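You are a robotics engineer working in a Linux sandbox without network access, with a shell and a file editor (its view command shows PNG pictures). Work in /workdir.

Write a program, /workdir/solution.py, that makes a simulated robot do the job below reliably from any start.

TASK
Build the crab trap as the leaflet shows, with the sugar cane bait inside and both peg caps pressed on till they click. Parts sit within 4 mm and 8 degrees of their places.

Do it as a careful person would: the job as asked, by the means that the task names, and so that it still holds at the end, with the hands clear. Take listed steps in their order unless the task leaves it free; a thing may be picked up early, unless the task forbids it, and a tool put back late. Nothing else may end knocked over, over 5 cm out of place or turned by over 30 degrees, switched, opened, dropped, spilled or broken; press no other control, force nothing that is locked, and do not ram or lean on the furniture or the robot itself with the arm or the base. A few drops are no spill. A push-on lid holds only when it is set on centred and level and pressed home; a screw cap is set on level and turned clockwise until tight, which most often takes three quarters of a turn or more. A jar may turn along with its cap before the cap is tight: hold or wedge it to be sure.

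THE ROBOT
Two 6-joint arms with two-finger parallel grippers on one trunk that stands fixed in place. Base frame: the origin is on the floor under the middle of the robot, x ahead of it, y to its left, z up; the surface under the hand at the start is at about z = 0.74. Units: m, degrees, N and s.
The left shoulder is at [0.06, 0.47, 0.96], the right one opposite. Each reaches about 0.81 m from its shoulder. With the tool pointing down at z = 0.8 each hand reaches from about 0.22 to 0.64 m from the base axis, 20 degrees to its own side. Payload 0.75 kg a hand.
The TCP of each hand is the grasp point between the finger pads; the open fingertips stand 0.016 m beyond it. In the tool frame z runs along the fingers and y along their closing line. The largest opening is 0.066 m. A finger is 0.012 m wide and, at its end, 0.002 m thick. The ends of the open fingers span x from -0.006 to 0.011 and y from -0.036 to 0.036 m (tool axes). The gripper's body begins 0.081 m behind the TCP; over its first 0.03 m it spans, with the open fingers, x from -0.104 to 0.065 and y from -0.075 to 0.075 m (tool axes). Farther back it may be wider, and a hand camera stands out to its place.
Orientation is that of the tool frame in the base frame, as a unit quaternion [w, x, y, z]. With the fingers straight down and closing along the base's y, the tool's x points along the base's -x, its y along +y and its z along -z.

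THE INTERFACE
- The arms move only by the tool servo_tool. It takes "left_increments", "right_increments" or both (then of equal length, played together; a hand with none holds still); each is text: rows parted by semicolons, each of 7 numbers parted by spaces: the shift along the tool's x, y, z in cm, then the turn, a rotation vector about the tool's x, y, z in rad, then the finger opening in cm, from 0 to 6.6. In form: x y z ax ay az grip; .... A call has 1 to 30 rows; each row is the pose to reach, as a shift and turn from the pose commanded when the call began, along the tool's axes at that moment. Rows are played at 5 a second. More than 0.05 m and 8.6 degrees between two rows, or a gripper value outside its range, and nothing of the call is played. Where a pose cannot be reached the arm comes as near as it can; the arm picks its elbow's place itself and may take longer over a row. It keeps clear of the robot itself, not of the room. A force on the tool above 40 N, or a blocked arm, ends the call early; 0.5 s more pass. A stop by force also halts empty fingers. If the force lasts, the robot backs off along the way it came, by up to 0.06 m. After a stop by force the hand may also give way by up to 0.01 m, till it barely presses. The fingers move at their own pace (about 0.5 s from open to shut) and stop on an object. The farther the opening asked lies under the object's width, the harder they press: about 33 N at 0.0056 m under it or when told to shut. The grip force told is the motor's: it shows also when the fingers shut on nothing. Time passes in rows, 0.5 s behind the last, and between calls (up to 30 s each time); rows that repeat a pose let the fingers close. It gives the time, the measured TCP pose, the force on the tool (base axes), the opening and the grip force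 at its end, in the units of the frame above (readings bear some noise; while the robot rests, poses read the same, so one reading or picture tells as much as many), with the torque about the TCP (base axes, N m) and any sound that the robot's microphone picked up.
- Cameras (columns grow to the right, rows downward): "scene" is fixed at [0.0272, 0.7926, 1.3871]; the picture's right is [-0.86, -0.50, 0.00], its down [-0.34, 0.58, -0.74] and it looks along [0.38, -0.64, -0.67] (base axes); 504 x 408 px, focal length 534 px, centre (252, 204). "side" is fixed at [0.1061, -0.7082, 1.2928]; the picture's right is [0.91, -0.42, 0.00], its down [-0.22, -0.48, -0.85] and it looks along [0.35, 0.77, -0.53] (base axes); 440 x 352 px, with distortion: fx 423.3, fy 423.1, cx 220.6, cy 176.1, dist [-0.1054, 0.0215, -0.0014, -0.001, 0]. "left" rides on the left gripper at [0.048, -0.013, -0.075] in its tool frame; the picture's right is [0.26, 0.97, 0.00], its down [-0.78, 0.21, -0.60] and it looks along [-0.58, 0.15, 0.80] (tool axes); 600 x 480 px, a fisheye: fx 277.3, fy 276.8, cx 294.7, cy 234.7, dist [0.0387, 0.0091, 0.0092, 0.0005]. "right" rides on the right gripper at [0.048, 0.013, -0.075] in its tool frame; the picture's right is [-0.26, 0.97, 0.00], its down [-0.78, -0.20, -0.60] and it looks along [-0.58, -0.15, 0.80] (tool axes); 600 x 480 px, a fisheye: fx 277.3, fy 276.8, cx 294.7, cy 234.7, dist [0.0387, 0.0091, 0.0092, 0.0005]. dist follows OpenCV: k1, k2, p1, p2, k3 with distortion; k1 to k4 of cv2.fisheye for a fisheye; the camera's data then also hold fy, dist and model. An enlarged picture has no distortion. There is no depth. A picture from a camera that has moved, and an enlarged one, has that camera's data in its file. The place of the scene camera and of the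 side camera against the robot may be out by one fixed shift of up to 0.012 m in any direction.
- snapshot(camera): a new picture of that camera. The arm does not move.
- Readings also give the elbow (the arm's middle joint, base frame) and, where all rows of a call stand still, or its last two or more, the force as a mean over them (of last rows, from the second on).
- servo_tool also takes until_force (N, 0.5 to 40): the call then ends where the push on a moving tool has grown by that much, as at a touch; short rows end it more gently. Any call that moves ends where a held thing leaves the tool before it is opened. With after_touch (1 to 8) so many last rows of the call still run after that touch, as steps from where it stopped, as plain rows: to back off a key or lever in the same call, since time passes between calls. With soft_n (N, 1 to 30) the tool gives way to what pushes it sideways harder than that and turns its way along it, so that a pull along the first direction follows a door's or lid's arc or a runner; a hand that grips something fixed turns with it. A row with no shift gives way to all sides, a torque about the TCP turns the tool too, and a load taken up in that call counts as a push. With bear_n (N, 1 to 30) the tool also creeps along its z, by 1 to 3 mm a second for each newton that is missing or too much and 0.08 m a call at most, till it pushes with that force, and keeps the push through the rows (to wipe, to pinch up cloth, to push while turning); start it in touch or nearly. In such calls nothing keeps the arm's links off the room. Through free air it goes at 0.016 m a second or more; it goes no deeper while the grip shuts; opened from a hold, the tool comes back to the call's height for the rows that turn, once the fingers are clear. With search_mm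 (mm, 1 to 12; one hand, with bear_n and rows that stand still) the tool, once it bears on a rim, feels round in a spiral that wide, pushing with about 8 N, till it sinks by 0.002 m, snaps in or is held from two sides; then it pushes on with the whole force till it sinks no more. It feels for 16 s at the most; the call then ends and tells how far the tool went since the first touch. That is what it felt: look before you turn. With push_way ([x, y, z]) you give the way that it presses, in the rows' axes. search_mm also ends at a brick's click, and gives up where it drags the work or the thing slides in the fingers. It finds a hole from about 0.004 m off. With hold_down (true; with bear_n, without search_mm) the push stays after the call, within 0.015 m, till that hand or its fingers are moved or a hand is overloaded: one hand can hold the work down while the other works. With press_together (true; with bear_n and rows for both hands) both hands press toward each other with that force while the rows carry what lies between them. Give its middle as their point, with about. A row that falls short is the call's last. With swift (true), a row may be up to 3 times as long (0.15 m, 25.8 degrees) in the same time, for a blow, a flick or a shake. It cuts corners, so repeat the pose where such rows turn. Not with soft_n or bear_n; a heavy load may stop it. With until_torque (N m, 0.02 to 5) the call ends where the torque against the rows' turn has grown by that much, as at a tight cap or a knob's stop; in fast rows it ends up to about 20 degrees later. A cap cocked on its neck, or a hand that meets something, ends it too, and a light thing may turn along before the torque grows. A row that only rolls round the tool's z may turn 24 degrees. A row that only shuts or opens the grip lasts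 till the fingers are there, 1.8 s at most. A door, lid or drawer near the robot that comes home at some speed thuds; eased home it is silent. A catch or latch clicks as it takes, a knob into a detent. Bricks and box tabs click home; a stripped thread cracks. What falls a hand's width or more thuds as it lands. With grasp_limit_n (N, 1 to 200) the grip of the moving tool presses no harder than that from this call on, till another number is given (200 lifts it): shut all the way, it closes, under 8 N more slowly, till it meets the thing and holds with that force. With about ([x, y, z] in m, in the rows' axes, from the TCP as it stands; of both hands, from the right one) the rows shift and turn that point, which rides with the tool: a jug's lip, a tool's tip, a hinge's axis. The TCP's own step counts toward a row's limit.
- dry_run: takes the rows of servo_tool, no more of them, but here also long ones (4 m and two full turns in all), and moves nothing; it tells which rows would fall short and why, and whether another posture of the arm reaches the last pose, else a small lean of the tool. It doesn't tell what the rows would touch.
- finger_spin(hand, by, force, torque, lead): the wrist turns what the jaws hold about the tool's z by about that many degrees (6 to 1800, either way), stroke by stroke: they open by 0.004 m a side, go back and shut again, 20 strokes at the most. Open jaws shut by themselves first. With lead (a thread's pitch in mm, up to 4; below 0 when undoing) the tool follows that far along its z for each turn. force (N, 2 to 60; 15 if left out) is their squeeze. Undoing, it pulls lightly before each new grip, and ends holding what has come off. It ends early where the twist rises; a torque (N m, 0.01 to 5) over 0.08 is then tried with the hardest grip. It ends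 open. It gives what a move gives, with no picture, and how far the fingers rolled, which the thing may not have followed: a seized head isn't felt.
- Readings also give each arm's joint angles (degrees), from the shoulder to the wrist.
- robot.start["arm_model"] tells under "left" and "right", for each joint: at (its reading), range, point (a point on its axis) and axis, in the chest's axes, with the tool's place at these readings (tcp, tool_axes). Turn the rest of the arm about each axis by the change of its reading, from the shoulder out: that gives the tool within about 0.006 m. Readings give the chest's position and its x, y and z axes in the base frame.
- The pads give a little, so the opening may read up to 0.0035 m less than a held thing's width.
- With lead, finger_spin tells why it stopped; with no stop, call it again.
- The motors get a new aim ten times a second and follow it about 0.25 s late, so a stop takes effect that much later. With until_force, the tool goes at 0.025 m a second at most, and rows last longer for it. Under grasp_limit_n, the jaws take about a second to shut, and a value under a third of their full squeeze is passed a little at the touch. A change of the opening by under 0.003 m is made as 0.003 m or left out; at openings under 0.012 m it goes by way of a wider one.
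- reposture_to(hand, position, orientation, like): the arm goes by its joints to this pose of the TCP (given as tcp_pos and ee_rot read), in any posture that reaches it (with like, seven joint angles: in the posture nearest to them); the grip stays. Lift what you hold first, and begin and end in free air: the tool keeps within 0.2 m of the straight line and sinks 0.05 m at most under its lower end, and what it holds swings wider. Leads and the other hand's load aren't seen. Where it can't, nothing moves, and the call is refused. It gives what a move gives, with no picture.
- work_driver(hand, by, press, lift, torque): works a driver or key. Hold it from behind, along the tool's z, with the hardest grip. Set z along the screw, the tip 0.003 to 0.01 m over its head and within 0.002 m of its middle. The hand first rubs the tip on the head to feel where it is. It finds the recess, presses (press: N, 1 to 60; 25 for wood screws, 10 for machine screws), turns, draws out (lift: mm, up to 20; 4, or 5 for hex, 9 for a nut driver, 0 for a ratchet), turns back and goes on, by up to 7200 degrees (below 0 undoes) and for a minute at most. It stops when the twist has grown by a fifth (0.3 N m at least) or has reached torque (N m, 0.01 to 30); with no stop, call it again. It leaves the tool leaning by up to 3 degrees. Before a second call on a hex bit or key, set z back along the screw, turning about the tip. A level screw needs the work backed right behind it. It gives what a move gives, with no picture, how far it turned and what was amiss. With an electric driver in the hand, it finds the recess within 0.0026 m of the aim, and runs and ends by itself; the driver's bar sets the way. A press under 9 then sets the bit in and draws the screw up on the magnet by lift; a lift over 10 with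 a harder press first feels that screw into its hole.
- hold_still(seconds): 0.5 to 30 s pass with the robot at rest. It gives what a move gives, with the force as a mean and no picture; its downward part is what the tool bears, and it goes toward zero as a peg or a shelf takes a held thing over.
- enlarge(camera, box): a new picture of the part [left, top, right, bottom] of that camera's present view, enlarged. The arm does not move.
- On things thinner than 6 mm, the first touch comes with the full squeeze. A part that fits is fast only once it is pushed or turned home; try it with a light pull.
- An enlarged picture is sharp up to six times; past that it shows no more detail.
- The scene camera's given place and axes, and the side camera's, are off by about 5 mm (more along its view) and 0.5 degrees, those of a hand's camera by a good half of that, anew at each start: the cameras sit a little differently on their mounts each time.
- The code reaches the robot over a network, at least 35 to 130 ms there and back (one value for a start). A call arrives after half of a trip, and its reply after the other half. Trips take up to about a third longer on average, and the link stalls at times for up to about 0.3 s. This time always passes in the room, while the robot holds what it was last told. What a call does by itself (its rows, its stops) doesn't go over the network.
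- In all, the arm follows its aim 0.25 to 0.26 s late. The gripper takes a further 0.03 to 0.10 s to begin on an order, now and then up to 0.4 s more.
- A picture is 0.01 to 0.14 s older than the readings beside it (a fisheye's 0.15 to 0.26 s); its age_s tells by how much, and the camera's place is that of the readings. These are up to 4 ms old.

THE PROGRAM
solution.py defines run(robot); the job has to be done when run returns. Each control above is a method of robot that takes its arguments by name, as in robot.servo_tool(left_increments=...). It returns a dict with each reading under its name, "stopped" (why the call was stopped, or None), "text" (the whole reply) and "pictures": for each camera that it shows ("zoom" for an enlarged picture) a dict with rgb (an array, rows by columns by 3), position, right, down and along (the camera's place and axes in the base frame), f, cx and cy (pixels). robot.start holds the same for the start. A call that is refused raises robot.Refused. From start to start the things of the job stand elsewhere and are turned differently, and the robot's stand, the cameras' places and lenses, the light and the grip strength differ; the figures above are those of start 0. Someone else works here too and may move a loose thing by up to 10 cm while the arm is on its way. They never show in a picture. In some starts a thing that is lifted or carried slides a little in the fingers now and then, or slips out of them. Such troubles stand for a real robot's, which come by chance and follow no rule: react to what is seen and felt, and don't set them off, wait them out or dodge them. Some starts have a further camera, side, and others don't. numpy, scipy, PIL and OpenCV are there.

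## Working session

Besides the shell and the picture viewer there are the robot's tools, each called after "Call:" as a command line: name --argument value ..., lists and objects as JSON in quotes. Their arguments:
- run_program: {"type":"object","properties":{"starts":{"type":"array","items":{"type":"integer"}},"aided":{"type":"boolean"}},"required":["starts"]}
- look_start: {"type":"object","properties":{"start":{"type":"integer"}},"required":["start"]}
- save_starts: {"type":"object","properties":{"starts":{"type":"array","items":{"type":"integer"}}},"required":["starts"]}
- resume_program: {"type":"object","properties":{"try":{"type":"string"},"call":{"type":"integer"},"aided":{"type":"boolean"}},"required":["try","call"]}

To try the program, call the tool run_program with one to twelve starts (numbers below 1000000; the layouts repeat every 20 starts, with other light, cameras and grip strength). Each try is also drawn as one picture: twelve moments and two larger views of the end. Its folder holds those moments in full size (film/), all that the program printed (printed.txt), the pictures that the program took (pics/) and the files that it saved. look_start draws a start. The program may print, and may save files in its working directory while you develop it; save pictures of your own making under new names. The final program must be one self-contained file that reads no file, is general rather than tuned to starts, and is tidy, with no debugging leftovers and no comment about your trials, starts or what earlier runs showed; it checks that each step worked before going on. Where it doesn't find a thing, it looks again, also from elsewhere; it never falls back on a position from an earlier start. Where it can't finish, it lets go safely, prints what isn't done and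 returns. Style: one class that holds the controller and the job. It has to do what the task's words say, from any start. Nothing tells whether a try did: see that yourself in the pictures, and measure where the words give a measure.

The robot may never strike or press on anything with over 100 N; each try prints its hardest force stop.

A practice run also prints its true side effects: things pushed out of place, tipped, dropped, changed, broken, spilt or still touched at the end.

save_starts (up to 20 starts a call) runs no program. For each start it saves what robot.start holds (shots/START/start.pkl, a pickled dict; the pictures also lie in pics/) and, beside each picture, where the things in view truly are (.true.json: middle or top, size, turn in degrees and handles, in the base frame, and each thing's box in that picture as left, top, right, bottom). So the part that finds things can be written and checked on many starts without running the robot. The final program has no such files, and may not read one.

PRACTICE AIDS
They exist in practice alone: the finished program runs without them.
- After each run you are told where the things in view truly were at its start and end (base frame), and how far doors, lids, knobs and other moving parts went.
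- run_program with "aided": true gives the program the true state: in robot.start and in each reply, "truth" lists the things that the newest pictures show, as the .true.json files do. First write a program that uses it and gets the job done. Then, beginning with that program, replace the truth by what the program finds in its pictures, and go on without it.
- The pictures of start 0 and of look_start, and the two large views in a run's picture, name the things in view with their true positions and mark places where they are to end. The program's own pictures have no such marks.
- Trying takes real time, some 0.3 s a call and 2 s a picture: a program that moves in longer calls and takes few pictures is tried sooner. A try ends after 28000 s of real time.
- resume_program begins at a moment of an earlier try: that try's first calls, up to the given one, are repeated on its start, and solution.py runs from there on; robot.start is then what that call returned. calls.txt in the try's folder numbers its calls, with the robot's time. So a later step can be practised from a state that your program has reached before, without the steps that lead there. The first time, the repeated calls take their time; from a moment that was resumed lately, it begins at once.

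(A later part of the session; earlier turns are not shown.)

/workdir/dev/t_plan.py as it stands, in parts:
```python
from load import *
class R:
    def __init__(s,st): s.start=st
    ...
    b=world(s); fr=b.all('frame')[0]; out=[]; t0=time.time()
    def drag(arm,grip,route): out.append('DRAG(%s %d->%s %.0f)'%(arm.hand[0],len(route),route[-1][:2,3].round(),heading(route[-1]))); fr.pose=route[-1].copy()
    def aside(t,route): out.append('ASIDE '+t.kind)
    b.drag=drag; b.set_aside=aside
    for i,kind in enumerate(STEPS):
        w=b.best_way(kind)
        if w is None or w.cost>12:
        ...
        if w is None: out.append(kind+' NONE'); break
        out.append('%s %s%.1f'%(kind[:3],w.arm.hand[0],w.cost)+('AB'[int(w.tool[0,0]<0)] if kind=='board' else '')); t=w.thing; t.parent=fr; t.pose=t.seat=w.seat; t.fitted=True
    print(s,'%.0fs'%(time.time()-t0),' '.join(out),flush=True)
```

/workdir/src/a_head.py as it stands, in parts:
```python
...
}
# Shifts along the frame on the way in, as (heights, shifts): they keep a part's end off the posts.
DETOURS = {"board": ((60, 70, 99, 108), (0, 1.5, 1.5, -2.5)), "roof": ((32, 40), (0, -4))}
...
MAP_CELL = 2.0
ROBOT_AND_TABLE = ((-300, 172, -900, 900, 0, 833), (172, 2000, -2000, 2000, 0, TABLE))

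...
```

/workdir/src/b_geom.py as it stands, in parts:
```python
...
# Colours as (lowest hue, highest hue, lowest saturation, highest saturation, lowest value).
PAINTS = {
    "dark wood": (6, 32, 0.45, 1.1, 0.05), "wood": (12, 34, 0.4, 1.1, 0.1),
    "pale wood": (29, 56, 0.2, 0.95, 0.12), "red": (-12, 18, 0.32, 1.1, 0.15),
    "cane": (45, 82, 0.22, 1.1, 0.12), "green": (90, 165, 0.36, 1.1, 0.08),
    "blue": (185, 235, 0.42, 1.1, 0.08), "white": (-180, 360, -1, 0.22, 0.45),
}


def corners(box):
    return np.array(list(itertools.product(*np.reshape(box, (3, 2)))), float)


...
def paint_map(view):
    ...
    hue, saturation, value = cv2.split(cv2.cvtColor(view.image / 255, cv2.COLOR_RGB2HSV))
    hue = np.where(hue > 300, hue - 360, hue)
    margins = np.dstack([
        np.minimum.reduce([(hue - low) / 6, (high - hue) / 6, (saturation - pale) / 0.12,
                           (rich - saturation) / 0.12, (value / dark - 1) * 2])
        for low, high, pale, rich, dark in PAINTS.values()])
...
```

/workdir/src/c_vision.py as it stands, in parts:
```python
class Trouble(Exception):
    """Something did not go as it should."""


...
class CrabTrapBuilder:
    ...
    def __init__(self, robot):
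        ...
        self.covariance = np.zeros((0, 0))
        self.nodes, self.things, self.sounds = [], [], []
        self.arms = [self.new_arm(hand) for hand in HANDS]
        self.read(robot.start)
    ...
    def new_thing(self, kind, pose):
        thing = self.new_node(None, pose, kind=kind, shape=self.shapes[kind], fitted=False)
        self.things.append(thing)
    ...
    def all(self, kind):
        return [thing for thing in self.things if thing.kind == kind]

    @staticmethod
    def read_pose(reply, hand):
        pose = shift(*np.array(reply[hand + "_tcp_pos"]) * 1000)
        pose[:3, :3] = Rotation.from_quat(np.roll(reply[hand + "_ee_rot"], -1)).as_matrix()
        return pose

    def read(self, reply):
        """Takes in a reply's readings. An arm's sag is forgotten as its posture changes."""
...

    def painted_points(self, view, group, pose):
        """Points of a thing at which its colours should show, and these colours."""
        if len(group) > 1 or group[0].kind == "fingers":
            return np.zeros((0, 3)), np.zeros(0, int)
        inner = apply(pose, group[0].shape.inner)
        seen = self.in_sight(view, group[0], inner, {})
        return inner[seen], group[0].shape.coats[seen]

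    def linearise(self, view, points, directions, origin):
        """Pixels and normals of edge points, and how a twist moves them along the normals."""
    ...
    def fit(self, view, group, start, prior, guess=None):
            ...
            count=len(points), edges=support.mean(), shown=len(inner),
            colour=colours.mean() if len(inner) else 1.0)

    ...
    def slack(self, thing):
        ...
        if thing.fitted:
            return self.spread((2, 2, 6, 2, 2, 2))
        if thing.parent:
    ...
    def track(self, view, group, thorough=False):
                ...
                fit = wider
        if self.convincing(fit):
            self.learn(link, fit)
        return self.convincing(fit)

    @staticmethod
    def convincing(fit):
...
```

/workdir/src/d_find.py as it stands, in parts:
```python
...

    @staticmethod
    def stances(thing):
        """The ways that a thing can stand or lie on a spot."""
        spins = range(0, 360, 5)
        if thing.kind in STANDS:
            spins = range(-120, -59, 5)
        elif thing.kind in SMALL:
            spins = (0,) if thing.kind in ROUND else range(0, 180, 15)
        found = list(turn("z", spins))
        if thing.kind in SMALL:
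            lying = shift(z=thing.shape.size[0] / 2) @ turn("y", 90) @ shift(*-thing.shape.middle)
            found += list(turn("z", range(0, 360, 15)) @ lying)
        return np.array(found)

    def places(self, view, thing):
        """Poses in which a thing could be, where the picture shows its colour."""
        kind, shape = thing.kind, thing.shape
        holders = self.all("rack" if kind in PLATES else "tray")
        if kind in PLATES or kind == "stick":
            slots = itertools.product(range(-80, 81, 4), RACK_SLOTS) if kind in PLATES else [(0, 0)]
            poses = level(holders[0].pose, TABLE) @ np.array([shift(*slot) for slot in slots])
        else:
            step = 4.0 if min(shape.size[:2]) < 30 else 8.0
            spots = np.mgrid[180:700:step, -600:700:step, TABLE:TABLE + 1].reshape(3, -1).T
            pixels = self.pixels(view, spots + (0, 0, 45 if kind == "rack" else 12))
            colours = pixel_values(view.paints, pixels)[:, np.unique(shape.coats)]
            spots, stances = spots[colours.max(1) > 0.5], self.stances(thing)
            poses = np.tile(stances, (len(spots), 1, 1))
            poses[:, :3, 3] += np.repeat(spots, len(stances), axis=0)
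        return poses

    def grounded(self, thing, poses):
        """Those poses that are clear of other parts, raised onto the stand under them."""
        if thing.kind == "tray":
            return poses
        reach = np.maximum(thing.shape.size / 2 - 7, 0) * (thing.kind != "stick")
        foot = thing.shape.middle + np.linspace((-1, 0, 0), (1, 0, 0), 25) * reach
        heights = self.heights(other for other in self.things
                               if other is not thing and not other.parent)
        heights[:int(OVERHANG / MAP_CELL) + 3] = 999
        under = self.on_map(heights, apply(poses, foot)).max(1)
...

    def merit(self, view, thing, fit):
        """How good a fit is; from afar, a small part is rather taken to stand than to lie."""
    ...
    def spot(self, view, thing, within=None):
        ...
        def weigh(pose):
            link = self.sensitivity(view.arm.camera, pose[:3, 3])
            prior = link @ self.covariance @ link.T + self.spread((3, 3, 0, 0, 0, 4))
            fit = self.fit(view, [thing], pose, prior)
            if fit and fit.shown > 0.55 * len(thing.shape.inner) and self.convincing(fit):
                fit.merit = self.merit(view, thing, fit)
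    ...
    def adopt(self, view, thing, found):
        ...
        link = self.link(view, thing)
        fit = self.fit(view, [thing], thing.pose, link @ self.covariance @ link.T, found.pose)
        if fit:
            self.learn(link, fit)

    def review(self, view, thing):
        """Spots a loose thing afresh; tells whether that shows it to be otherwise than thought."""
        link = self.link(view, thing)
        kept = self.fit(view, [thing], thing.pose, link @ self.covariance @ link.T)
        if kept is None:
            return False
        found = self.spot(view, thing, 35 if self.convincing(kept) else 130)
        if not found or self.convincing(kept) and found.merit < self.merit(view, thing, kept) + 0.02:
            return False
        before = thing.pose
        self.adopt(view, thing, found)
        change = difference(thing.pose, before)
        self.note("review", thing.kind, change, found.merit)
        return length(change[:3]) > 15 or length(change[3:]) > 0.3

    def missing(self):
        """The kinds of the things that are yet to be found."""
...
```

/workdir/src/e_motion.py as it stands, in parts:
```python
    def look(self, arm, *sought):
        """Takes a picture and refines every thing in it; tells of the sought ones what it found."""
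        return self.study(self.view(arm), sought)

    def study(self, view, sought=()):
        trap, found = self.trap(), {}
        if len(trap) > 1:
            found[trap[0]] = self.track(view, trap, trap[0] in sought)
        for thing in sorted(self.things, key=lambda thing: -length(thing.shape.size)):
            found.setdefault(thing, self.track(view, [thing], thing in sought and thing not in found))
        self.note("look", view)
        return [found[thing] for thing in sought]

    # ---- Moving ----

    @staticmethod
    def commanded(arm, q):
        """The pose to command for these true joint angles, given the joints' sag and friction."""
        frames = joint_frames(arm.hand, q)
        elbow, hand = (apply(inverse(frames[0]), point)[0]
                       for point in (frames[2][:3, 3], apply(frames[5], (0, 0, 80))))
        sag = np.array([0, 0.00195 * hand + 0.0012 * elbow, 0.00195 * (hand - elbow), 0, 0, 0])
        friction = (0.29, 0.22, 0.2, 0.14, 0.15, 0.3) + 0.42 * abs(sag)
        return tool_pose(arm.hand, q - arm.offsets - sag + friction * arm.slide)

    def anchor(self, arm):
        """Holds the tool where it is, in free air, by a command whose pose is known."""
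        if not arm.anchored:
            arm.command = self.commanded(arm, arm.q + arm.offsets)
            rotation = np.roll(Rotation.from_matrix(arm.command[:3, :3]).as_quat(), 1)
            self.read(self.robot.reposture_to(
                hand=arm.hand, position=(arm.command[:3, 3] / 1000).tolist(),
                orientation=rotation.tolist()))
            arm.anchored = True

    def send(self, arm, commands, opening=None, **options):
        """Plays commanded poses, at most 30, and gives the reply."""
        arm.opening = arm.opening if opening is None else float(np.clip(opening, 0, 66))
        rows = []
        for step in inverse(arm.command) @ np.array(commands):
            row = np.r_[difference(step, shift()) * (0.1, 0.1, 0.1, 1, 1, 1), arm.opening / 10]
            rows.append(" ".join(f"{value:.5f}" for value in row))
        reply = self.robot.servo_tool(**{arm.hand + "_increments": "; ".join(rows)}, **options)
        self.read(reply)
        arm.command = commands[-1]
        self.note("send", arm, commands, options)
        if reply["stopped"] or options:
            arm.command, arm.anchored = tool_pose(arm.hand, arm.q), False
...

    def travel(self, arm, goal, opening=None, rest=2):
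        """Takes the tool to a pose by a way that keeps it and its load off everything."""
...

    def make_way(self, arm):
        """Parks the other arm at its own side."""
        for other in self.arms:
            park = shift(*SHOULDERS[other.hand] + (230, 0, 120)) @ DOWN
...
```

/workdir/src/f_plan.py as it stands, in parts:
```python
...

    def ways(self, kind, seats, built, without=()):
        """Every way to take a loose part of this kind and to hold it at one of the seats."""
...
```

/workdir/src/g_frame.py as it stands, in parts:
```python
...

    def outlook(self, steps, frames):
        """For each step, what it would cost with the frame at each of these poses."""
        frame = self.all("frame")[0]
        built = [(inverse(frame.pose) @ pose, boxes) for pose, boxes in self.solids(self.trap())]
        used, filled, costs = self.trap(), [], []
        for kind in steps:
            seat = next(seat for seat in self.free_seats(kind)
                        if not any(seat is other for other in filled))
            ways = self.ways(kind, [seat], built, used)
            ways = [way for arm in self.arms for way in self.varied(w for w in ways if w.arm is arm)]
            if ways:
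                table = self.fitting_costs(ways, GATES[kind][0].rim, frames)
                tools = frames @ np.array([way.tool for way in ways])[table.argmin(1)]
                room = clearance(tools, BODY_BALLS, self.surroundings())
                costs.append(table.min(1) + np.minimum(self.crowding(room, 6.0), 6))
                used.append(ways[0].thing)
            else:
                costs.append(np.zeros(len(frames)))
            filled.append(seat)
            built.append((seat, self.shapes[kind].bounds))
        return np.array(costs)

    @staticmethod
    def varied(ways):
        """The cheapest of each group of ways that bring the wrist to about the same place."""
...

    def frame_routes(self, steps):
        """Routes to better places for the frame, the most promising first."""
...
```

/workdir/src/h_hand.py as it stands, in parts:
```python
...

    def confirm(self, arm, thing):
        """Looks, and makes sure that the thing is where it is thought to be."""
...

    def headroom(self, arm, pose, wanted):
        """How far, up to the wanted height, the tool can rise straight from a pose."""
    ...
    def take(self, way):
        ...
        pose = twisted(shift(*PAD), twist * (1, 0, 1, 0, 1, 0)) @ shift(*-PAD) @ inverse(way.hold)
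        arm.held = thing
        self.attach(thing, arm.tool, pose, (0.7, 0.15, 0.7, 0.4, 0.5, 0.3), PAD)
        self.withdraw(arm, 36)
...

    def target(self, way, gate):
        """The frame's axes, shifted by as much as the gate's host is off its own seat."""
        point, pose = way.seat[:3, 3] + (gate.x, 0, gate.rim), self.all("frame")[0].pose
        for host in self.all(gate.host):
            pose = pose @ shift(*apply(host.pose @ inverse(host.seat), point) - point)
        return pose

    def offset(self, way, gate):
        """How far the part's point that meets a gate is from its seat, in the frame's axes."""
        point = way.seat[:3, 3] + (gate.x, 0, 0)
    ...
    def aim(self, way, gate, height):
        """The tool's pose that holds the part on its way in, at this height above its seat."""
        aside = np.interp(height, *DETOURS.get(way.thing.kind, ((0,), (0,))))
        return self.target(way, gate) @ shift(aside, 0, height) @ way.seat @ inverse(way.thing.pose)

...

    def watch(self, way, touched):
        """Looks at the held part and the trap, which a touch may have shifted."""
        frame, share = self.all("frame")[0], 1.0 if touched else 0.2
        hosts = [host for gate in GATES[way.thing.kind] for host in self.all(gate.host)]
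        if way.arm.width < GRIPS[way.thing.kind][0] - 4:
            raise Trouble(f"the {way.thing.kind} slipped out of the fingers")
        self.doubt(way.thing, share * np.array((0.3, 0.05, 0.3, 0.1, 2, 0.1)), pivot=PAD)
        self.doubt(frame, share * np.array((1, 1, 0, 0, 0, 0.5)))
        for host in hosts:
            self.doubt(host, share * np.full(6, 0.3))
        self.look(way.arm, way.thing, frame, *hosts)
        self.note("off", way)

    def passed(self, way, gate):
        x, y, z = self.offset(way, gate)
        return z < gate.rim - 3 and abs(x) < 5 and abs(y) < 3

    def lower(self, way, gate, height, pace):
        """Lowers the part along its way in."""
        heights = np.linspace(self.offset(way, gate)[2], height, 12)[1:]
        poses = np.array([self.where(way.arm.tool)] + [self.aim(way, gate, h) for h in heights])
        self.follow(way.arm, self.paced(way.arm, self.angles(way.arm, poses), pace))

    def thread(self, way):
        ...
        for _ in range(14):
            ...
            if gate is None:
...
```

View /workdir/pics/m.png

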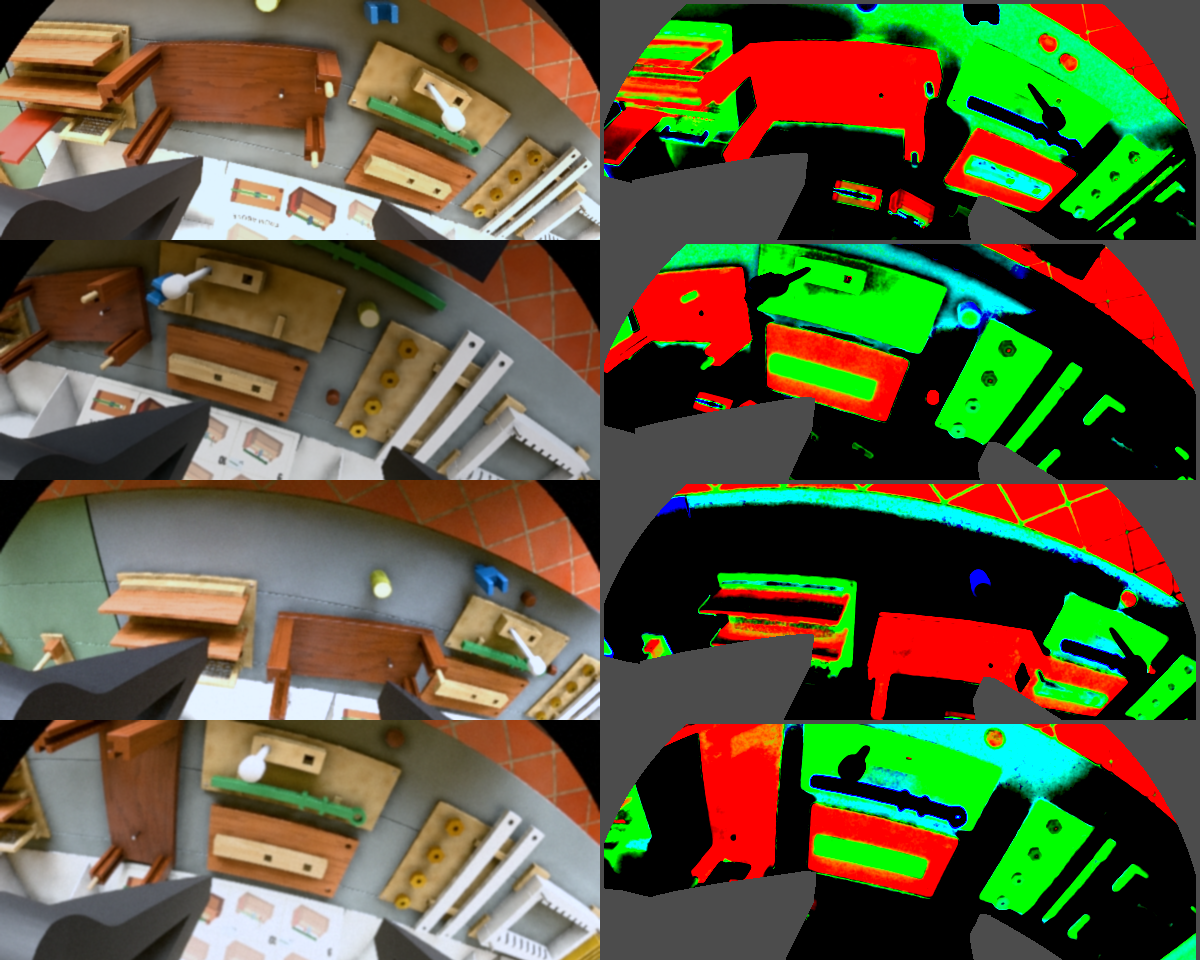

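```bash
cd /workdir && python3 - <<'E'
p='src/b_geom.py'; s=open(p).read()
a=s.index('PAINTS = {'); b=s.index('def corners')
s=s[:a]+'''PAINTS = {
    "dark wood": (6, 32, 0.33, 1.1, 0.05), "wood": (12, 34, 0.3, 1.1, 0.1),
    "pale wood": (29, 56, 0.19, 1.1, 0.12), "red": (-12, 18, 0.26, 1.1, 0.15),
    "cane": (46, 82, 0.22, 1.1, 0.12), "green": (90, 165, 0.27, 1.1, 0.08),
    "blue": (185, 235, 0.32, 1.1, 0.08), "white": (-180, 360, -1, 0.17, 0.4),
}


'''+s[b:]
s=s.replace('''    hue = np.where(hue > 300, hue - 360, hue)
''','''    hue, saturation = np.where(hue > 300, hue - 360, hue), saturation * value / (value + 0.16)
''').replace("(saturation - pale) / 0.12","(saturation - pale) / 0.1").replace("(rich - saturation) / 0.12","(rich - saturation) / 0.1")
open(p,'w').write(s)
E
bash dev/t_find.sh | cut -c1-250
```

```text
40 11s 4 views; tray0 fram0 roof0 leve0 stic0 rest0 bait0 cap0 cap0 rack1 boar1 boar1 door1 gril1 MISSING []
    shift [ 0.05 -3.29 -0.  ] []
41 10s 4 views; tray0 fram0 roof0 leve0 stic0 rest0 bait0 cap0 REV bait [-23.8   3.6  12.   -0.    1.6   0. ] rack1 boar1 boar1 door1 gril1 cap1 MISSING []
    shift [ 1.71  2.39 -0.  ] []
42 10s 4 views; tray0 fram0 roof0 leve0 stic0 rest0 bait0 cap0 cap0 rack1 boar1 boar2 gril2 door3 MISSING []
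    shift [ 2.64  7.78 -0.  ] [('frame', array([ 1., -9.,  0.]), 0, False), ('bait', array([ 0., -9., -0.]), 0, False), ('rack', array([  1., -11.,  -0.]), 0, False), ('board', array([  1., -12.,   1.]), 0, False), ('board', array([  1., -11.,   0.])
43 15s 7 views; tray0 fram0 roof0 leve0 stic0 rest0 cap0 rack1 boar1 boar1 door1 gril1 cap1 REV lever [ -1.7 -20.4   0.   -0.   -0.   -0. ] MISSING ['bait']
    shift [ 2.41 -3.93 -0.  ] [('lever', array([ -2., -26.,  -0.]), 0, False)]
44 12s 7 views; tray1 fram1 roof1 rack1 boar1 boar1 door1 gril1 leve1 stic1 bait1 cap1 cap1 MISSING ['rest']
    shift [11.01  5.76 -0.  ] []
45 11s 4 views; tray0 fram0 roof0 leve0 stic0 rest0 cap0 cap0 rack1 boar1 gril1 bait1 boar2 door2 MISSING []
    shift [ 1.28 -2.83 -0.  ] []
46 10s 4 views; tray0 fram0 roof0 leve0 stic0 rest0 bait0 cap0 cap0 rack1 boar1 boar2 door2 gril2 MISSING []
    shift [ 0.04  1.93 -0.  ] []
47 15s 7 views; tray0 fram0 roof0 leve0 stic0 rack1 gril1 rest1 cap1 cap1 boar2 boar2 door3 MISSING ['bait']
    shift [ 0.84  1.13 -0.  ] [('rack', array([  1., -10.,   0.]), -3, False)]
48 17s 7 views; tray0 fram0 roof0 leve0 stic0 rest0 bait0 cap0 rack1 boar1 boar2 door2 gril2 MISSING ['cap']
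    shift [ 9.84 -0.09 -0.  ] [('board', array([  0., -13.,   1.]), 0, False)]
49 14s 7 views; tray4 leve4 stic4 rest4 roof5 cap6 MISSING ['frame', 'rack', 'board', 'board', 'door', 'grille', 'bait', 'cap']
    shift [12.39  2.26 -0.  ] [('cap', array([ 260., -324.,    0.]), 0, False)]
bait 18 [0.87 0.93 0.96] turned [(0.43, 48.0, 2.0), (0.67, 43.0, 0.0), (0.98, 41.0, 0.0)] false [(0.61, 45.0, 0.0), (0.62, 45.0, 0.0), (0.62, 45.0, 0.0)]
board 19 [0.69 0.93 0.96] turned [] false [(0.74, 46.0, 2.0), (0.77, 43.0, 1.0), (0.78, 43.0, 1.0)]
cap 35 [0.85 1.02 1.04] turned [(0.77, 48.0, 4.0), (0.83, 40.0, 1.0), (0.88, 40.0, 3.0)] false [(0.82, 49.0, 4.0), (0.83, 49.0, 6.0), (0.93, 49.0, 6.0)]
door 9 [0.82 0.93 0.98] turned [] false [(0.64, 47.0, 1.0), (0.65, 47.0, 1.0)]
frame 31 [0.64 0.82 0.87] turned [(0.76, 43.0, 3.0), (0.79, 45.0, 2.0), (0.83, 40.0, 0.0)] false [(0.87, 48.0, 0.0), (0.87, 48.0, 0.0), (0.87, 48.0, 0.0)]
grille 9 [0.83 0.87 0.88] turned [] false [(0.7, 48.0, 2.0), (0.76, 40.0, 1.0), (0.77, 43.0, 1.0)]
lever 23 [0.83 0.94 1.05] turned [] false [(0.89, 48.0, 1.0), (0.9, 44.0, 1.0), (0.93, 43.0, 4.0)]
rack 9 [0.78 0.8  0.84] turned [] false [(0.64, 47.0, 1.0), (0.68, 48.0, 1.0)]
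rest 14 [0.89 0.95 0.99] turned [] false [(0.73, 41.0, 1.0), (0.73, 41.0, 1.0), (0.76, 41.0, 1.0)]
roof 23 [0.82 0.9  0.95] turned [(0.7, 47.0, 4.0)] false [(0.79, 44.0, 1.0), (0.8, 44.0, 1.0), (0.81, 44.0, 1.0)]
stick 25 [0.89 0.94 0.97] turned [] false []
tray 12 [0.73 0.8  0.84] turned [] false [(0.72, 49.0, 2.0), (0.73, 43.0, 0.0)]
```

```bash
cd /workdir && python3 - <<'E'
p='dev/t_plan.py'; s=open(p).read()
s=s.replace("out.append('DRAG(%s %d->%s %.0f)'%(arm.hand[0],len(route),route[-1][:2,3].round(),heading(route[-1])))","out.append('DRAG(%s%d %s %.0f->%s %.0f)'%(arm.hand[0],len(route),route[0][:2,3].round(),heading(route[0]),route[-1][:2,3].round(),heading(route[-1])))")
s=s.replace("    for i,kind in enumerate(STEPS):\n","    if os.environ.get('FIRST'): b.slide_frame(STEPS)\n    for i,kind in enumerate(STEPS):\n").replace("from load import *","from load import *\nimport os")
s=s.replace("'%s %s%.1f'%(kind[:3],w.arm.hand[0],w.cost)","'%s%s%.0f'%(kind[:2],w.arm.hand[0].upper(),w.cost)")
open(p,'w').write(s)
E
(FIRST=1 python3 dev/t_plan.py 0 1 2 3 4 5 6 7 8 9 > /tmp/a.txt 2>&1 & FIRST=1 python3 dev/t_plan.py 10 11 12 13 14 15 16 17 18 19 > /tmp/b.txt 2>&1; wait); cat /tmp/a.txt /tmp/b.txt | sed 's/  */ /g; s/\. / /g; s/\.\]/]/g'
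```

```text
0 5s DRAG(l5 [402 -8] 19->[354 -8] 3) baL1 boR2B boR2B grR1 roL2 caL3 caL3 doR6 reL1 leL2 stL3
1 5s DRAG(l19 [362 44] 122->[290 -64] -94) baL1 boR1A boR2A grR2 roL2 caL3 caL3 doR4 reL1 leL2 stL3
2 7s ASIDE bait ASIDE cap DRAG(l11 [561 34] -94->[441 34] -110) baL1 boR1A boR12A DRAG(l19 [441 34] -110->[453 22] -14) grR6 roL2 caL3 caL4 doR10 reL2 leL4 stL3
3 6s DRAG(l12 [377 99] -81->[329 15] 7) baL1 boR2B boR2B grR1 roL2 caL3 caL3 DRAG(r11 [329 15] 7->[317 75] -73) doR4 reL2 there is no place for the frame within reach lever NONE
4 6s ASIDE bait DRAG(l13 [432 103] -83->[324 19] -171) baL1 boR1A boR2A grR5 roL2 caL4 DRAG(r12 [324 19] -171->[312 79] -83) caL4 doR4 reL3 leL2 stL2
5 5s DRAG(r7 [411 -12] -28->[339 -24] -68) baL1 boR1A boR2A grR2 roL1 caL3 caL3 doR4 reL1 leL1 stL2
6 8s DRAG(l15 [509 132] -95->[341 48] -95) baL1 boR1A boR3A DRAG(l19 [341 48] -95->[425 72] 1) grR7 roL2 caL3 caL3 DRAG(l16 [425 72] 1->[341 84] -95) doR4 reL1 leL2 stL2
7 5s ASIDE bait DRAG(l5 [423 -9] -80->[375 -9] -72) baL1 boR1A boR2A grR4 roL1 caL3 caL3 doR4 DRAG(r3 [375 -9] -72->[387 3] -88) reL1 leL2 stL3
8 5s ASIDE bait DRAG(l15 [510 146] -84->[354 74] -100) baL2 boR1A DRAG(r12 [354 74] -100->[330 -58] -92) boR2A grR8 roL2 caL3 caL4 doR4 reL1 leL3 stL3
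9 7s ASIDE cap DRAG(l25 [430 98] 177->[358 -22] -7) baL1 boR2A boR2B grR1 roL2 caL3 ASIDE cap DRAG(r9 [358 -22] -7->[346 38] -63) caR4 doR4 reL3 leL2 stL2
10 6s ASIDE cap DRAG(l6 [365 -82] -6->[329 -58] -46) baL1 boR1A boR2A grR1 roL1 caL4 DRAG(r2 [329 -58] -46->[329 -70] -38) caL4 doR4 reR5 leL3 stL3
11 5s DRAG(r13 [315 61] 80->[339 -11] -8) baL2 boR2A boR3B grR1 roL2 caL3 caL4 doR10 reL1 leL2 stL3
12 5s ASIDE bait DRAG(l6 [334 83] 0->[322 23] 0) baR1 boR2A boR3B grR1 roL2 caL3 caL4 doR6 reL1 leL3 stL2
13 4s DRAG(r9 [382 40] 58->[322 -20] -6) baL2 boR2A boR2B grR1 roL2 caL4 caL4 doR5 there is no place for the frame within reach rest NONE
14 5s ASIDE bait ASIDE cap DRAG(l8 [437 -6] -89->[389 -18] -73) baL3 boR1A boR2A grR4 roL1 caL3 caR6 doR4 reL1 leL2 stL3
15 9s DRAG(r15 [511 92] 163->[391 20] -93) baL1 boR1A DRAG(l31 [391 20] -93->[379 44] 91) boR7A DRAG(r7 [379 44] 91->[379 116] 91) grR25 roL2 caL3 caL4 DRAG(l15 [379 116] 91->[475 140] -13) DRAG(l9 [475 140] -13->[415 116] -77) doR5 reL1 leL2 stL2
16 4s ASIDE bait DRAG(r9 [474 -82] 9->[402 -46] -15) baL2 boR2A boR3B grR1 roL2 caL3 caL4 doR5 reL2 leL6 stL4
17 6s DRAG(l3 [436 81] -93->[412 81] -101) baL1 boR2A ASIDE cap DRAG(l14 [412 81] -101->[352 21] 3) boR4B grR1 roL2 caL3 caL3 doR7 reL1 leL2 stL2
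18 6s ASIDE bait ASIDE cap DRAG(l12 [533 93] -97->[413 45] -129) baL2 boR1A boR2A ASIDE cap DRAG(r11 [413 45] -129->[329 -75] -89) grR3 roL2 caL3 caL3 doR4 reL1 leL3 stL3
19 8s ASIDE rest DRAG(r12 [418 103] 85->[334 19] 5) baL1 boR2B boR3B grR1 roL2 caL3 caL4 DRAG(l3 [334 19] 5->[322 31] 5) doR7 reL3 leL2 stL2
```

```bash
cd /workdir && cp -r src /tmp/src_bak1 && python3 - <<'E'
p='src/a_head.py'; s=open(p).read()
s=s.replace('''# Shifts along the frame on the way in''','''# The gates on a part's way back to where it stood: into the rack, the tray's hole or onto a top.
OPEN_GATE = new_gate(5, ())
HOME_GATES = {"stick": new_gate(24, star(2)),
              **dict.fromkeys(PLATES, new_gate(17.5, zigzag((0, 3), (0, 0))))}
# Shifts along the frame on the way in''')
s=s.replace('''ROBOT_AND_TABLE =''','''# Looks at the bench, as (x, y, distance, tilt) in the tray's axes. Until the tray is seen they
# are aimed at the bench in front of the left arm.
LOOKOUTS = ((-30, 60, 440, 20), (230, 60, 440, 20), (430, 70, 440, 20), (-150, 0, 380, 5),
            (100, 0, 380, 5), (330, 0, 380, 5), (-130, 150, 340, 10), (120, 150, 340, 10),
            (520, 120, 380, 15), (280, 100, 400, 35), (0, 60, 400, 35))
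FIRST_GLANCE = shift(320, 280, TABLE) @ turn("z", -90)
ROBOT_AND_TABLE =''')
open(p,'w').write(s)

p='src/c_vision.py'; s=open(p).read()
s=s.replace('''    """Something did not go as it should."""
''','''    """Something did not go as it should; lost is a thing that has to be sought for that."""

    def __init__(self, message, lost=None):
        super().__init__(message)
        self.lost = lost
''')
s=s.replace("shape=self.shapes[kind], fitted=False)","shape=self.shapes[kind], fitted=False,\n                              relays=0)")
s=s.replace('''        return [thing for thing in self.things if thing.kind == kind]
''','''        return [thing for thing in self.things if thing.kind == kind]

    def group(self, thing):
        """A thing and the parts that ride on it."""
        return [thing] + [part for part in self.things if part.parent is thing]

    def trap(self):
        return [part for frame in self.all("frame") for part in self.group(frame)]
''')
a=s.index('    def painted_points('); b=s.index('    def linearise(')
s=s[:a]+'''    def painted_points(self, view, group, pose):
        """Points of a thing at which its colours should show, and these colours."""
        if group[0].kind == "fingers":
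            return np.zeros((0, 3)), np.zeros(0, int)
        inner = apply(pose, group[0].shape.inner)
        seen = self.in_sight(view, group[0], inner, {part: pose @ part.pose for part in group[1:]})
        return inner[seen], group[0].shape.coats[seen]

'''+s[b:]
s=s.replace("colour=colours.mean() if len(inner) else 1.0)","colour=colours.mean() if len(inner) > 3 else 1.0)")
s=s.replace("return self.spread((2, 2, 6, 2, 2, 2))","return self.spread((1, 1, 1.5, 1, 2.5, 1))")
s=s.replace('''        if self.convincing(fit):
            self.learn(link, fit)
        return self.convincing(fit)
''','''        if self.convincing(fit):
            self.learn(link, fit)
            return True
        return False if fit.count > 20 or fit.shown > 0.7 * len(thing.shape.inner) else None
''')
open(p,'w').write(s)

p='src/d_find.py'; s=open(p).read()
s=s.replace('''            fit = self.fit(view, [thing], pose, prior)
            if fit and fit.shown > 0.55 * len(thing.shape.inner) and self.convincing(fit):''','''            fit = self.fit(view, self.group(thing), pose, prior)
            if fit and self.convincing(fit) and self.whole(thing, fit):''')
s=s.replace('''    def merit(self''','''    def whole(self, thing, fit):
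        """Whether enough of a thing is in sight to tell how it stands."""
        return fit.shown > (0.55 if len(self.group(thing)) < 3 else 0.25) * len(thing.shape.inner)

    def merit(self''')
s=s.replace('''        fit = self.fit(view, [thing], thing.pose, link @ self.covariance @ link.T, found.pose)
''','''        prior = link @ self.covariance @ link.T
        fit = self.fit(view, self.group(thing), thing.pose, prior, found.pose)
''')
a=s.index('    def review('); b=s.index('    def missing(')
s=s[:a]+'''    def review(self, view, thing):
        """Spots a loose thing afresh, and tells whether that gave a better pose for it."""
        link = self.link(view, thing)
        kept = self.fit(view, self.group(thing), thing.pose, link @ self.covariance @ link.T)
        if kept is None or not self.whole(thing, kept):
            return False
        sound = self.convincing(kept)
        found = self.spot(view, thing, 35 if sound else 130)
        if not found or sound and found.merit < self.merit(view, thing, kept) + 0.025:
            return False
        self.note("review", thing.kind, difference(found.place, thing.pose), found.merit)
        self.adopt(view, thing, found)
        return True

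'''+s[b:]
s+='''    def look(self, arm, *sought):
        """Takes a picture and refines every thing in it; tells of the sought ones what it found."""
        return self.study(self.view(arm), sought)

    def study(self, view, sought=(), afresh=()):
        """Tracks all things, and spots afresh those that are amiss and those asked for."""
        trap, found = self.trap(), {}
        if len(trap) > 1:
            found[trap[0]] = self.track(view, trap, trap[0] in sought)
        for thing in sorted(self.things, key=lambda thing: -length(thing.shape.size)):
            found.setdefault(thing, self.track(view, [thing], thing in sought and thing not in found))
        for thing, seen in found.items():
            loose = not thing.parent and thing.kind not in STANDS
            if loose and (seen is False or thing in afresh) and self.review(view, thing):
                found[thing] = True
        self.note("look", view)
        return [found[thing] for thing in sought]

    def lookout(self, arms, point, distance, tilt, spin=0):
        """A picture of a point from about this distance and direction, or None if out of reach."""
        table = np.array(list(itertools.product(
            range(-20, 21, 10), range(-60, 61, 15), (1.2, 1.0, 0.85, 0.7))))
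        poses = turn("z", spin + table[:, 1]) @ turn("y", -tilt - table[:, 0]) @ DOWN
        sight = (48, 0, -75) + np.outer(distance * table[:, 2], (-0.15, 0, 0.99))
        poses[:, :3, 3] = point - np.einsum("nij,nj->ni", poses[:, :3, :3], sight)
        costs = (((table - (0, 0, 1)) / (10, 25, 0.15)) ** 2).sum(1) + np.array([
            self.strain(arm, poses, 0)
            + self.crowding(clearance(poses, self.balls(arm), self.obstacles(arm.held)) - 25)
            for arm in arms])
        if not np.isfinite(costs.min()):
            return None
        which, best = np.unravel_index(costs.argmin(), costs.shape)
        self.make_way(arms[which])
        self.travel(arms[which], poses[best])
        return self.view(arms[which])

    def tour(self, arms, lost=None):
        """Pictures of the bench from one place after another, first of where a thing was."""
        near = [(*apply(self.where(lost), lost.shape.middle)[:2], distance, tilt)
                for distance, tilt in ((330, 8), (400, 25))] if lost else []
        for number, (x, y, distance, tilt) in enumerate(near + list(LOOKOUTS)):
            tray = self.all("tray")[0].pose if self.all("tray") else FIRST_GLANCE
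            point = (x, y, TABLE) if number < len(near) else apply(tray, (x, y, 0))
            view = self.lookout(arms, point, distance, tilt)
            if view:
                yield view

    def survey(self):
        """Looks along the bench until every part is found."""
        for _ in range(2):
            for number, view in enumerate(self.tour(self.arms)):
                known = list(self.things)
                for thing, seen in zip(known, self.study(view, known, known)):
                    if seen is False and thing.kind in SMALL:
                        self.things.remove(thing)
                self.discover(view)
                self.note("survey", view)
                if number >= 2 and not self.missing():
                    return
        raise Trouble("not found: " + ", ".join(self.missing()))

    def seek(self, thing, arms):
        """Looks for a thing that was not where it was thought to be."""
        for view in self.tour(arms, thing):
            if self.study(view, [thing], [thing])[0]:
                return
            found = self.spot(view, thing)
            if found:
                return self.adopt(view, thing, found)
        raise Trouble(f"the {thing.kind} is nowhere to be seen")

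'''
open(p,'w').write(s)

p='src/e_motion.py'; s=open(p).read()
s=s[s.index('    # ---- Moving ----'):]
s=s.replace('''            self.read(self.robot.reposture_to(
                hand=arm.hand, position=(arm.command[:3, 3] / 1000).tolist(),
                orientation=rotation.tolist()))
            arm.anchored = True
''','''            try:
                self.read(self.robot.reposture_to(
                    hand=arm.hand, position=(arm.command[:3, 3] / 1000).tolist(),
                    orientation=rotation.tolist()))
                arm.anchored = True
            except self.robot.Refused:
                arm.command = tool_pose(arm.hand, arm.q)
''')
s=s.replace("commands, opening=None, **options):","commands, opening=None):").replace('"; ".join(rows)}, **options)','"; ".join(rows)})').replace('''        self.note("send", arm, commands, options)
        if reply["stopped"] or options:''','''        if reply["stopped"]:''')
a=s.index('    def travel('); b=s.index('    def make_way(')
s=s[:a]+'''    @staticmethod
    def balls(arm, opening=0):
        """The hand and its load as balls in tool axes."""
        balls = hand_balls(max(arm.width, opening))
        if arm.held:
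            load = arm.held.shape.balls
            balls = np.vstack([balls, np.c_[apply(arm.held.pose, load[:, :3]), load[:, 3]]])
        return balls

    def free_way(self, arm, goal, balls):
        """Joint angles at the corners of a way to a pose that keeps the balls off everything."""
        start, first, last = self.where(arm.tool), arm.q + arm.offsets, self.angles(arm, goal)
        obstacles = self.obstacles(arm.held)
        ends = clearance(np.array([start, goal]), balls, obstacles)

        def shortfall(bends):
            path = np.vstack([np.linspace(a, b, 12) for a, b in zip(bends, bends[1:])])
            poses = tool_pose(arm.hand, path)
            gone = np.r_[0, np.cumsum(length(np.diff(poses[:, :3, 3], axis=0)))]
            wanted = np.minimum(*(np.minimum(28, gap + 0.2 * np.maximum(way - 25, 0))
                                  for gap, way in zip(ends, (gone, gone[-1] - gone))))
            return np.maximum(wanted - clearance(poses, balls, obstacles), 0)

        options = [np.array([first, last])]
        for lift in range(40, 241, 40):
            height = min(start[2, 3], goal[2, 3]) + lift
            options.append(np.array([first, self.raised(arm, start, height),
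                                     self.raised(arm, goal, height), last]))
        best, least = None, np.full(1, np.inf)
        for attempt in range(400):
            if attempt < len(options):
                bends = options[attempt]
            else:
                bends = np.linspace(first, last, 4) if len(best) == 2 else best.copy()
                bends = bends if len(bends) == 5 else np.insert(bends, 2, bends[1:3].mean(0), 0)
                bends[self.random.integers(1, 4)] += self.random.normal(
                    0, self.random.choice((0.3, 1, 2)) * np.array((4, 4, 6, 6, 8, 10)))
                if not reachable(bends[1:-1] + (0, 0, 5, 0, 0, 0)).all():
                    continue
            lack = least if np.isnan(bends).any() else shortfall(bends)
            if length(lack) + lack.max() < length(least) + least.max():
                best, least = bends, lack
            if least.max() < 3:
                break
        self.note("travel", arm, attempt, least.max(), ends)
        if least.max() > 15:
            raise Trouble(f"the {arm.hand} arm has no free way")
        return best

    def travel(self, arm, goal, opening=None, rest=2):
        """Takes the tool to a pose by a way that keeps it and its load off everything."""
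        self.anchor(arm)
        bends = self.free_way(arm, goal, self.balls(arm, opening or 0))
        legs = [self.paced(arm, np.linspace(a, b, 14), 34.0) for a, b in zip(bends, bends[1:])]
        self.follow(arm, np.vstack(legs), opening, rest)

'''+s[b:]
s=s.replace('''        """Parks the other arm at its own side."""
        for other in self.arms:''','''        """Parks every arm but this one at its own side."""
        for other in self.arms:''')
open(p,'w').write(s)

p='src/f_plan.py'; s=open(p).read()
a=s.index('    def ways(')
s=s[:a]+'''    def ways(self, thing, seats, built, without=(), relay=True):
        """Every way to take a loose part and to hold it at one of the seats, the cheapest first.

        With relay, a part that lies or is hard to take may first be stood somewhere better.
        """
        kind, grips, found = thing.kind, self.grips(thing), []
        direct = self.taking_costs(thing, grips, without)
        relay = relay and kind in SMALL + ("lever",) and thing.relays < 3
        relayed = grips.cost + (8 + direct.min() / 4 if relay else np.inf)
        if relay and thing.pose[2, 2] < 0.5:
            direct[:] = np.inf
        for arm, costs in zip(self.arms, np.minimum(direct, relayed)):
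            order = np.argsort(costs)[:np.isfinite(costs).sum()]
            spins = (0,) if kind in ("roof", "lever") else (0, 180)
            if kind in ROUND:
                order = order[np.unique(grips.tilt[order], return_index=True)[1]]
                spins = range(0, 360, 15)
            for index, seat, spin in itertools.product(order[:120], seats, spins):
                found.append(SimpleNamespace(
                    arm=arm, thing=thing, grip=grips.taking[index], hold=grips.holding[index],
                    seat=seat @ turn("z", spin), cost=costs[index],
                    relay=costs[index] == relayed[index]))
        if found:
            tools = np.array([way.seat @ way.hold for way in found])
            room = self.crowding(clearance(tools, hand_balls(GRIPS[kind][0] + 8), built))
            for way, tool, extra in zip(found, tools, room):
                way.tool = tool
                way.cost += extra + 0.7 * (kind == "board" and tool[0, 0] < 0)
        return sorted((way for way in found if np.isfinite(way.cost)), key=lambda way: way.cost)

    def fitting_costs(self, ways, lead, frames):
        """The whole cost of each way with the frame at each of these poses."""
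        costs = np.full((len(frames), len(ways)), np.inf)
        for arm in self.arms:
            own = [i for i, way in enumerate(ways) if way.arm is arm]
            if own:
                tools = frames[:, None] @ np.array([ways[i].tool for i in own])
                costs[:, own] = self.strain(arm, tools, 0, lead) + [ways[i].cost for i in own]
        return costs

    def loose(self, kind):
        return [thing for thing in self.all(kind) if not thing.fitted]

    def free_seats(self, kind):
        taken = [thing.seat[:3, 3] for thing in self.all(kind) if thing.fitted]
        return [seat for seat in SEATS[kind]
                if all(length(seat[:3, 3] - place) > 5 for place in taken)]

    def built(self):
        """The trap as obstacles in the frame's axes."""
        frame, *parts = self.trap()
        return [(shift(), frame.shape.bounds)] + [(part.pose, part.shape.bounds) for part in parts]

    def best_way(self, kind):
        """The best way to fit a part with the frame where it is, or None."""
        frame, lead, best = self.all("frame")[0], GATES[kind][0].rim + 12, []
        for thing in self.loose(kind):
            ways = self.ways(thing, self.free_seats(kind), self.built())
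            costs = self.fitting_costs(ways, lead, frame.pose[None])[0]
            some = np.flatnonzero(np.isfinite(costs))
            if len(some):
                tools = frame.pose @ np.array([ways[i].tool for i in some])
                balls = hand_balls(GRIPS[kind][0] + 8)
                obstacles = self.obstacles(thing, *self.trap())
                costs[some] += self.crowding(np.minimum.reduce(
                    [clearance(shift(z=lift) @ tools, balls, obstacles)
                     for lift in (0, lead / 2, lead + 10)]), 4.0)
                best.append(ways[costs.argmin()])
                vars(best[-1]).update(cost=costs.min(), base=frame, gates=GATES[kind])
        return min((way for way in best if np.isfinite(way.cost)),
                   key=lambda way: way.cost, default=None)

    def way_aside(self, thing, route=None, wanted=None):
        """The best way to stand a part on a free spot off the frame's route, or None.

        The spot suits the wanted way of fitting the part, where there is one.
        """
        tray, shape = self.all("tray")[0].pose, thing.shape
        x, y, spin = np.mgrid[BENCH[0]:BENCH[1]:15, BENCH[2] + OVERHANG + 35:BENCH[3]:15,
                              0:360:30].reshape(3, -1)
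        spots = turn("z", spin)
        spots[:, :3, 3] = apply(level(tray, TABLE), np.c_[x, y, 0 * x])
        gaps = self.bench_gaps(other for other in self.things if other is not thing)
        foot = np.linspace((-1, 0, 0), (1, 0, 0), 9) * (shape.size[0] - shape.size[1]) / 2
        room = self.on_map(gaps, apply(spots, foot)).min(1) - shape.size[1] / 2
        if route is not None:
            room = np.minimum(room, self.frame_gap(route, spots[:, :3, 3]).min(0) - 25)
        spots, room = spots[room > 12], room[room > 12]
        costs = 6 * np.exp(-room / 20) + length(spots[:, :2, 3] - thing.pose[:2, 3]) / 150
        obstacles = self.obstacles(thing)
        if wanted:
            tools = spots @ wanted.grip
            costs += self.strain(wanted.arm, tools, 0, 45) + self.crowding(
                clearance(tools, hand_balls(GRIPS[thing.kind][0] + 18), obstacles), 5.0)
        grips = self.grips(thing)
        taking = self.taking_costs(thing, grips)
        costs += np.min([self.strain(arm, spots @ grips.holding[own.argmin()], 0) / 2 + own.min()
                         if thing.kind not in ROUND else
                         np.minimum(self.strain(arm, spots @ shift(z=30) @ DOWN, 0), 99) + own.min()
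                         for arm, own in zip(self.arms, taking)], axis=0).clip(0, 50)
        order = np.argsort(costs)[:min(40, np.isfinite(costs).sum())]
        ways = self.ways(thing, spots[order], obstacles, relay=False)
        if thing.kind == "rest":
            ways = [way for way in ways if way.seat[2, 2] > 0]
        if not ways:
            return None
        totals = self.fitting_costs(ways, 30, shift()[None])[0]
        places = np.array([way.seat[:2, 3] for way in ways])
        totals += costs[order][length(places[:, None] - spots[order, :2, 3]).argmin(1)]
        best = ways[totals.argmin()]
        vars(best).update(base=None, gates=[OPEN_GATE])
        return best if np.isfinite(totals.min()) else None
'''
s=s.replace('''        if thing.kind == "rest":
            ways = [way for way in ways if way.seat[2, 2] > 0]
''','')
open(p,'w').write(s)

p='src/g_frame.py'; s=open(p).read()
a=s.index('    def outlook('); b=s.index('    @staticmethod\n    def varied')
s=s[:a]+'''    def outlook(self, steps, frames):
        """For each step, what it would cost with the frame at each of these poses."""
        built, used, filled, costs = self.built(), self.trap(), [], []
        for kind in steps:
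            seat = next(seat for seat in self.free_seats(kind)
                        if not any(seat is other for other in filled))
            ways = sorted((way for thing in self.loose(kind) if thing not in used
                           for way in self.ways(thing, [seat], built, used)),
                          key=lambda way: way.cost)
            if ways:
                used.append(ways[0].thing)
                ways = [way for arm in self.arms
                        for way in self.varied(way for way in ways if way.arm is arm)]
                table = self.fitting_costs(ways, GATES[kind][0].rim + 28, frames)
                tools = frames @ np.array([way.tool for way in ways])[table.argmin(1)]
                room = clearance(tools, BODY_BALLS, self.surroundings())
                costs.append(table.min(1) + np.minimum(self.crowding(room, 10.0), 8))
            else:
                costs.append(np.zeros(len(frames)))
            filled.append(seat)
            built.append((seat, self.shapes[kind].bounds))
        return np.array(costs)

'''+s[b:]
a=s.index('    def frame_routes(')
s=s[:a]+'''    @staticmethod
    def frame_gap(poses, points):
        """How far points are from the frame's foot at each of these poses."""
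        return length(np.maximum(abs(apply(inverse(poses), points)[..., :2]) - (125, 60), 0))

    def in_the_way(self, poses, thing, margin):
        """Whether the frame at each of these poses comes that near to a small part."""
        middle = apply(thing.pose, thing.shape.middle)
        radius = abs(thing.pose[:2, :3] * thing.shape.size).max() / 2
        return self.frame_gap(poses, middle) < radius + margin

    def frame_moves(self):
        """A grid of poses round the frame's, the room at each, and the best routes there."""
        frame = self.all("frame")[0]
        steps = np.arange(-18, 19) * 12.0
        x, y, spin = np.meshgrid(steps, steps, np.arange(45) * 8.0, indexing="ij")
        poses = turn("z", heading(frame.pose) + spin.ravel())
        poses[:, :3, 3] = frame.pose[:3, 3] + np.c_[x.ravel(), y.ravel(), np.zeros(x.size)]
        index, start = np.arange(x.size).reshape(x.shape), np.ravel_multi_index((18, 18, 0), x.shape)
        loose = [thing for thing in self.things if thing is not frame and not thing.fitted]
        gaps = self.bench_gaps(thing for thing in loose if thing.kind not in SMALL)
        rim = np.unique(box_edges((-125, 125, -60, 60, 0, 0), 12.0)[0], axis=0)
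        room = np.concatenate([self.on_map(gaps, apply(some, rim)).min(1)
                               for some in np.array_split(poses, 30)])
        free = room >= min(9, room[start])
        toll = 1 + 6 * np.exp(-room / 12) + 10 * sum(
            self.in_the_way(poses, thing, 20) for thing in loose if thing.kind in SMALL)
        links = []
        for step in itertools.product((-1, 0, 1), repeat=3):
            first, second = index.ravel(), np.roll(index, step, (0, 1, 2)).ravel()
            usable = free[first] & free[second]
            usable &= length(poses[first, :3, 3] - poses[second, :3, 3]) < 20
            links.append(np.c_[first, second, (toll[first] + toll[second]) / 2 * length(step)][usable])
        first, second, weight = np.vstack(links).T
        graph = csr_matrix((weight, (first.astype(int), second.astype(int))), (x.size,) * 2)
        effort, before = dijkstra(graph, indices=start, return_predecessors=True)
        goals = np.isfinite(effort) & (room > 14) & (np.indices(x.shape).sum(0).ravel() % 3 == 0)
        return poses, np.union1d(np.flatnonzero(goals), [start]), effort, before

    def frame_route(self, steps):
        """The route to the place for the frame that best suits the steps that are left."""
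        frame = self.all("frame")[0]
        poses, goals, effort, before = self.frame_moves()
        costs = self.outlook(steps, poses[goals])
        total = np.minimum(costs[0], 60) + np.minimum(costs[1:], 22).sum(0)
        total += 0.12 * effort[goals] + 3 * (effort[goals] > 0)
        for goal in goals[np.argsort(total)[:40]]:
            route = [goal]
            while before[route[0]] >= 0:
                route.insert(0, before[route[0]])
            frame.pose = poses[goal]
            way = self.best_way(steps[0])
            frame.pose = poses[route[0]]
            if way and (len(route) == 1 or self.best_drag(poses[route])):
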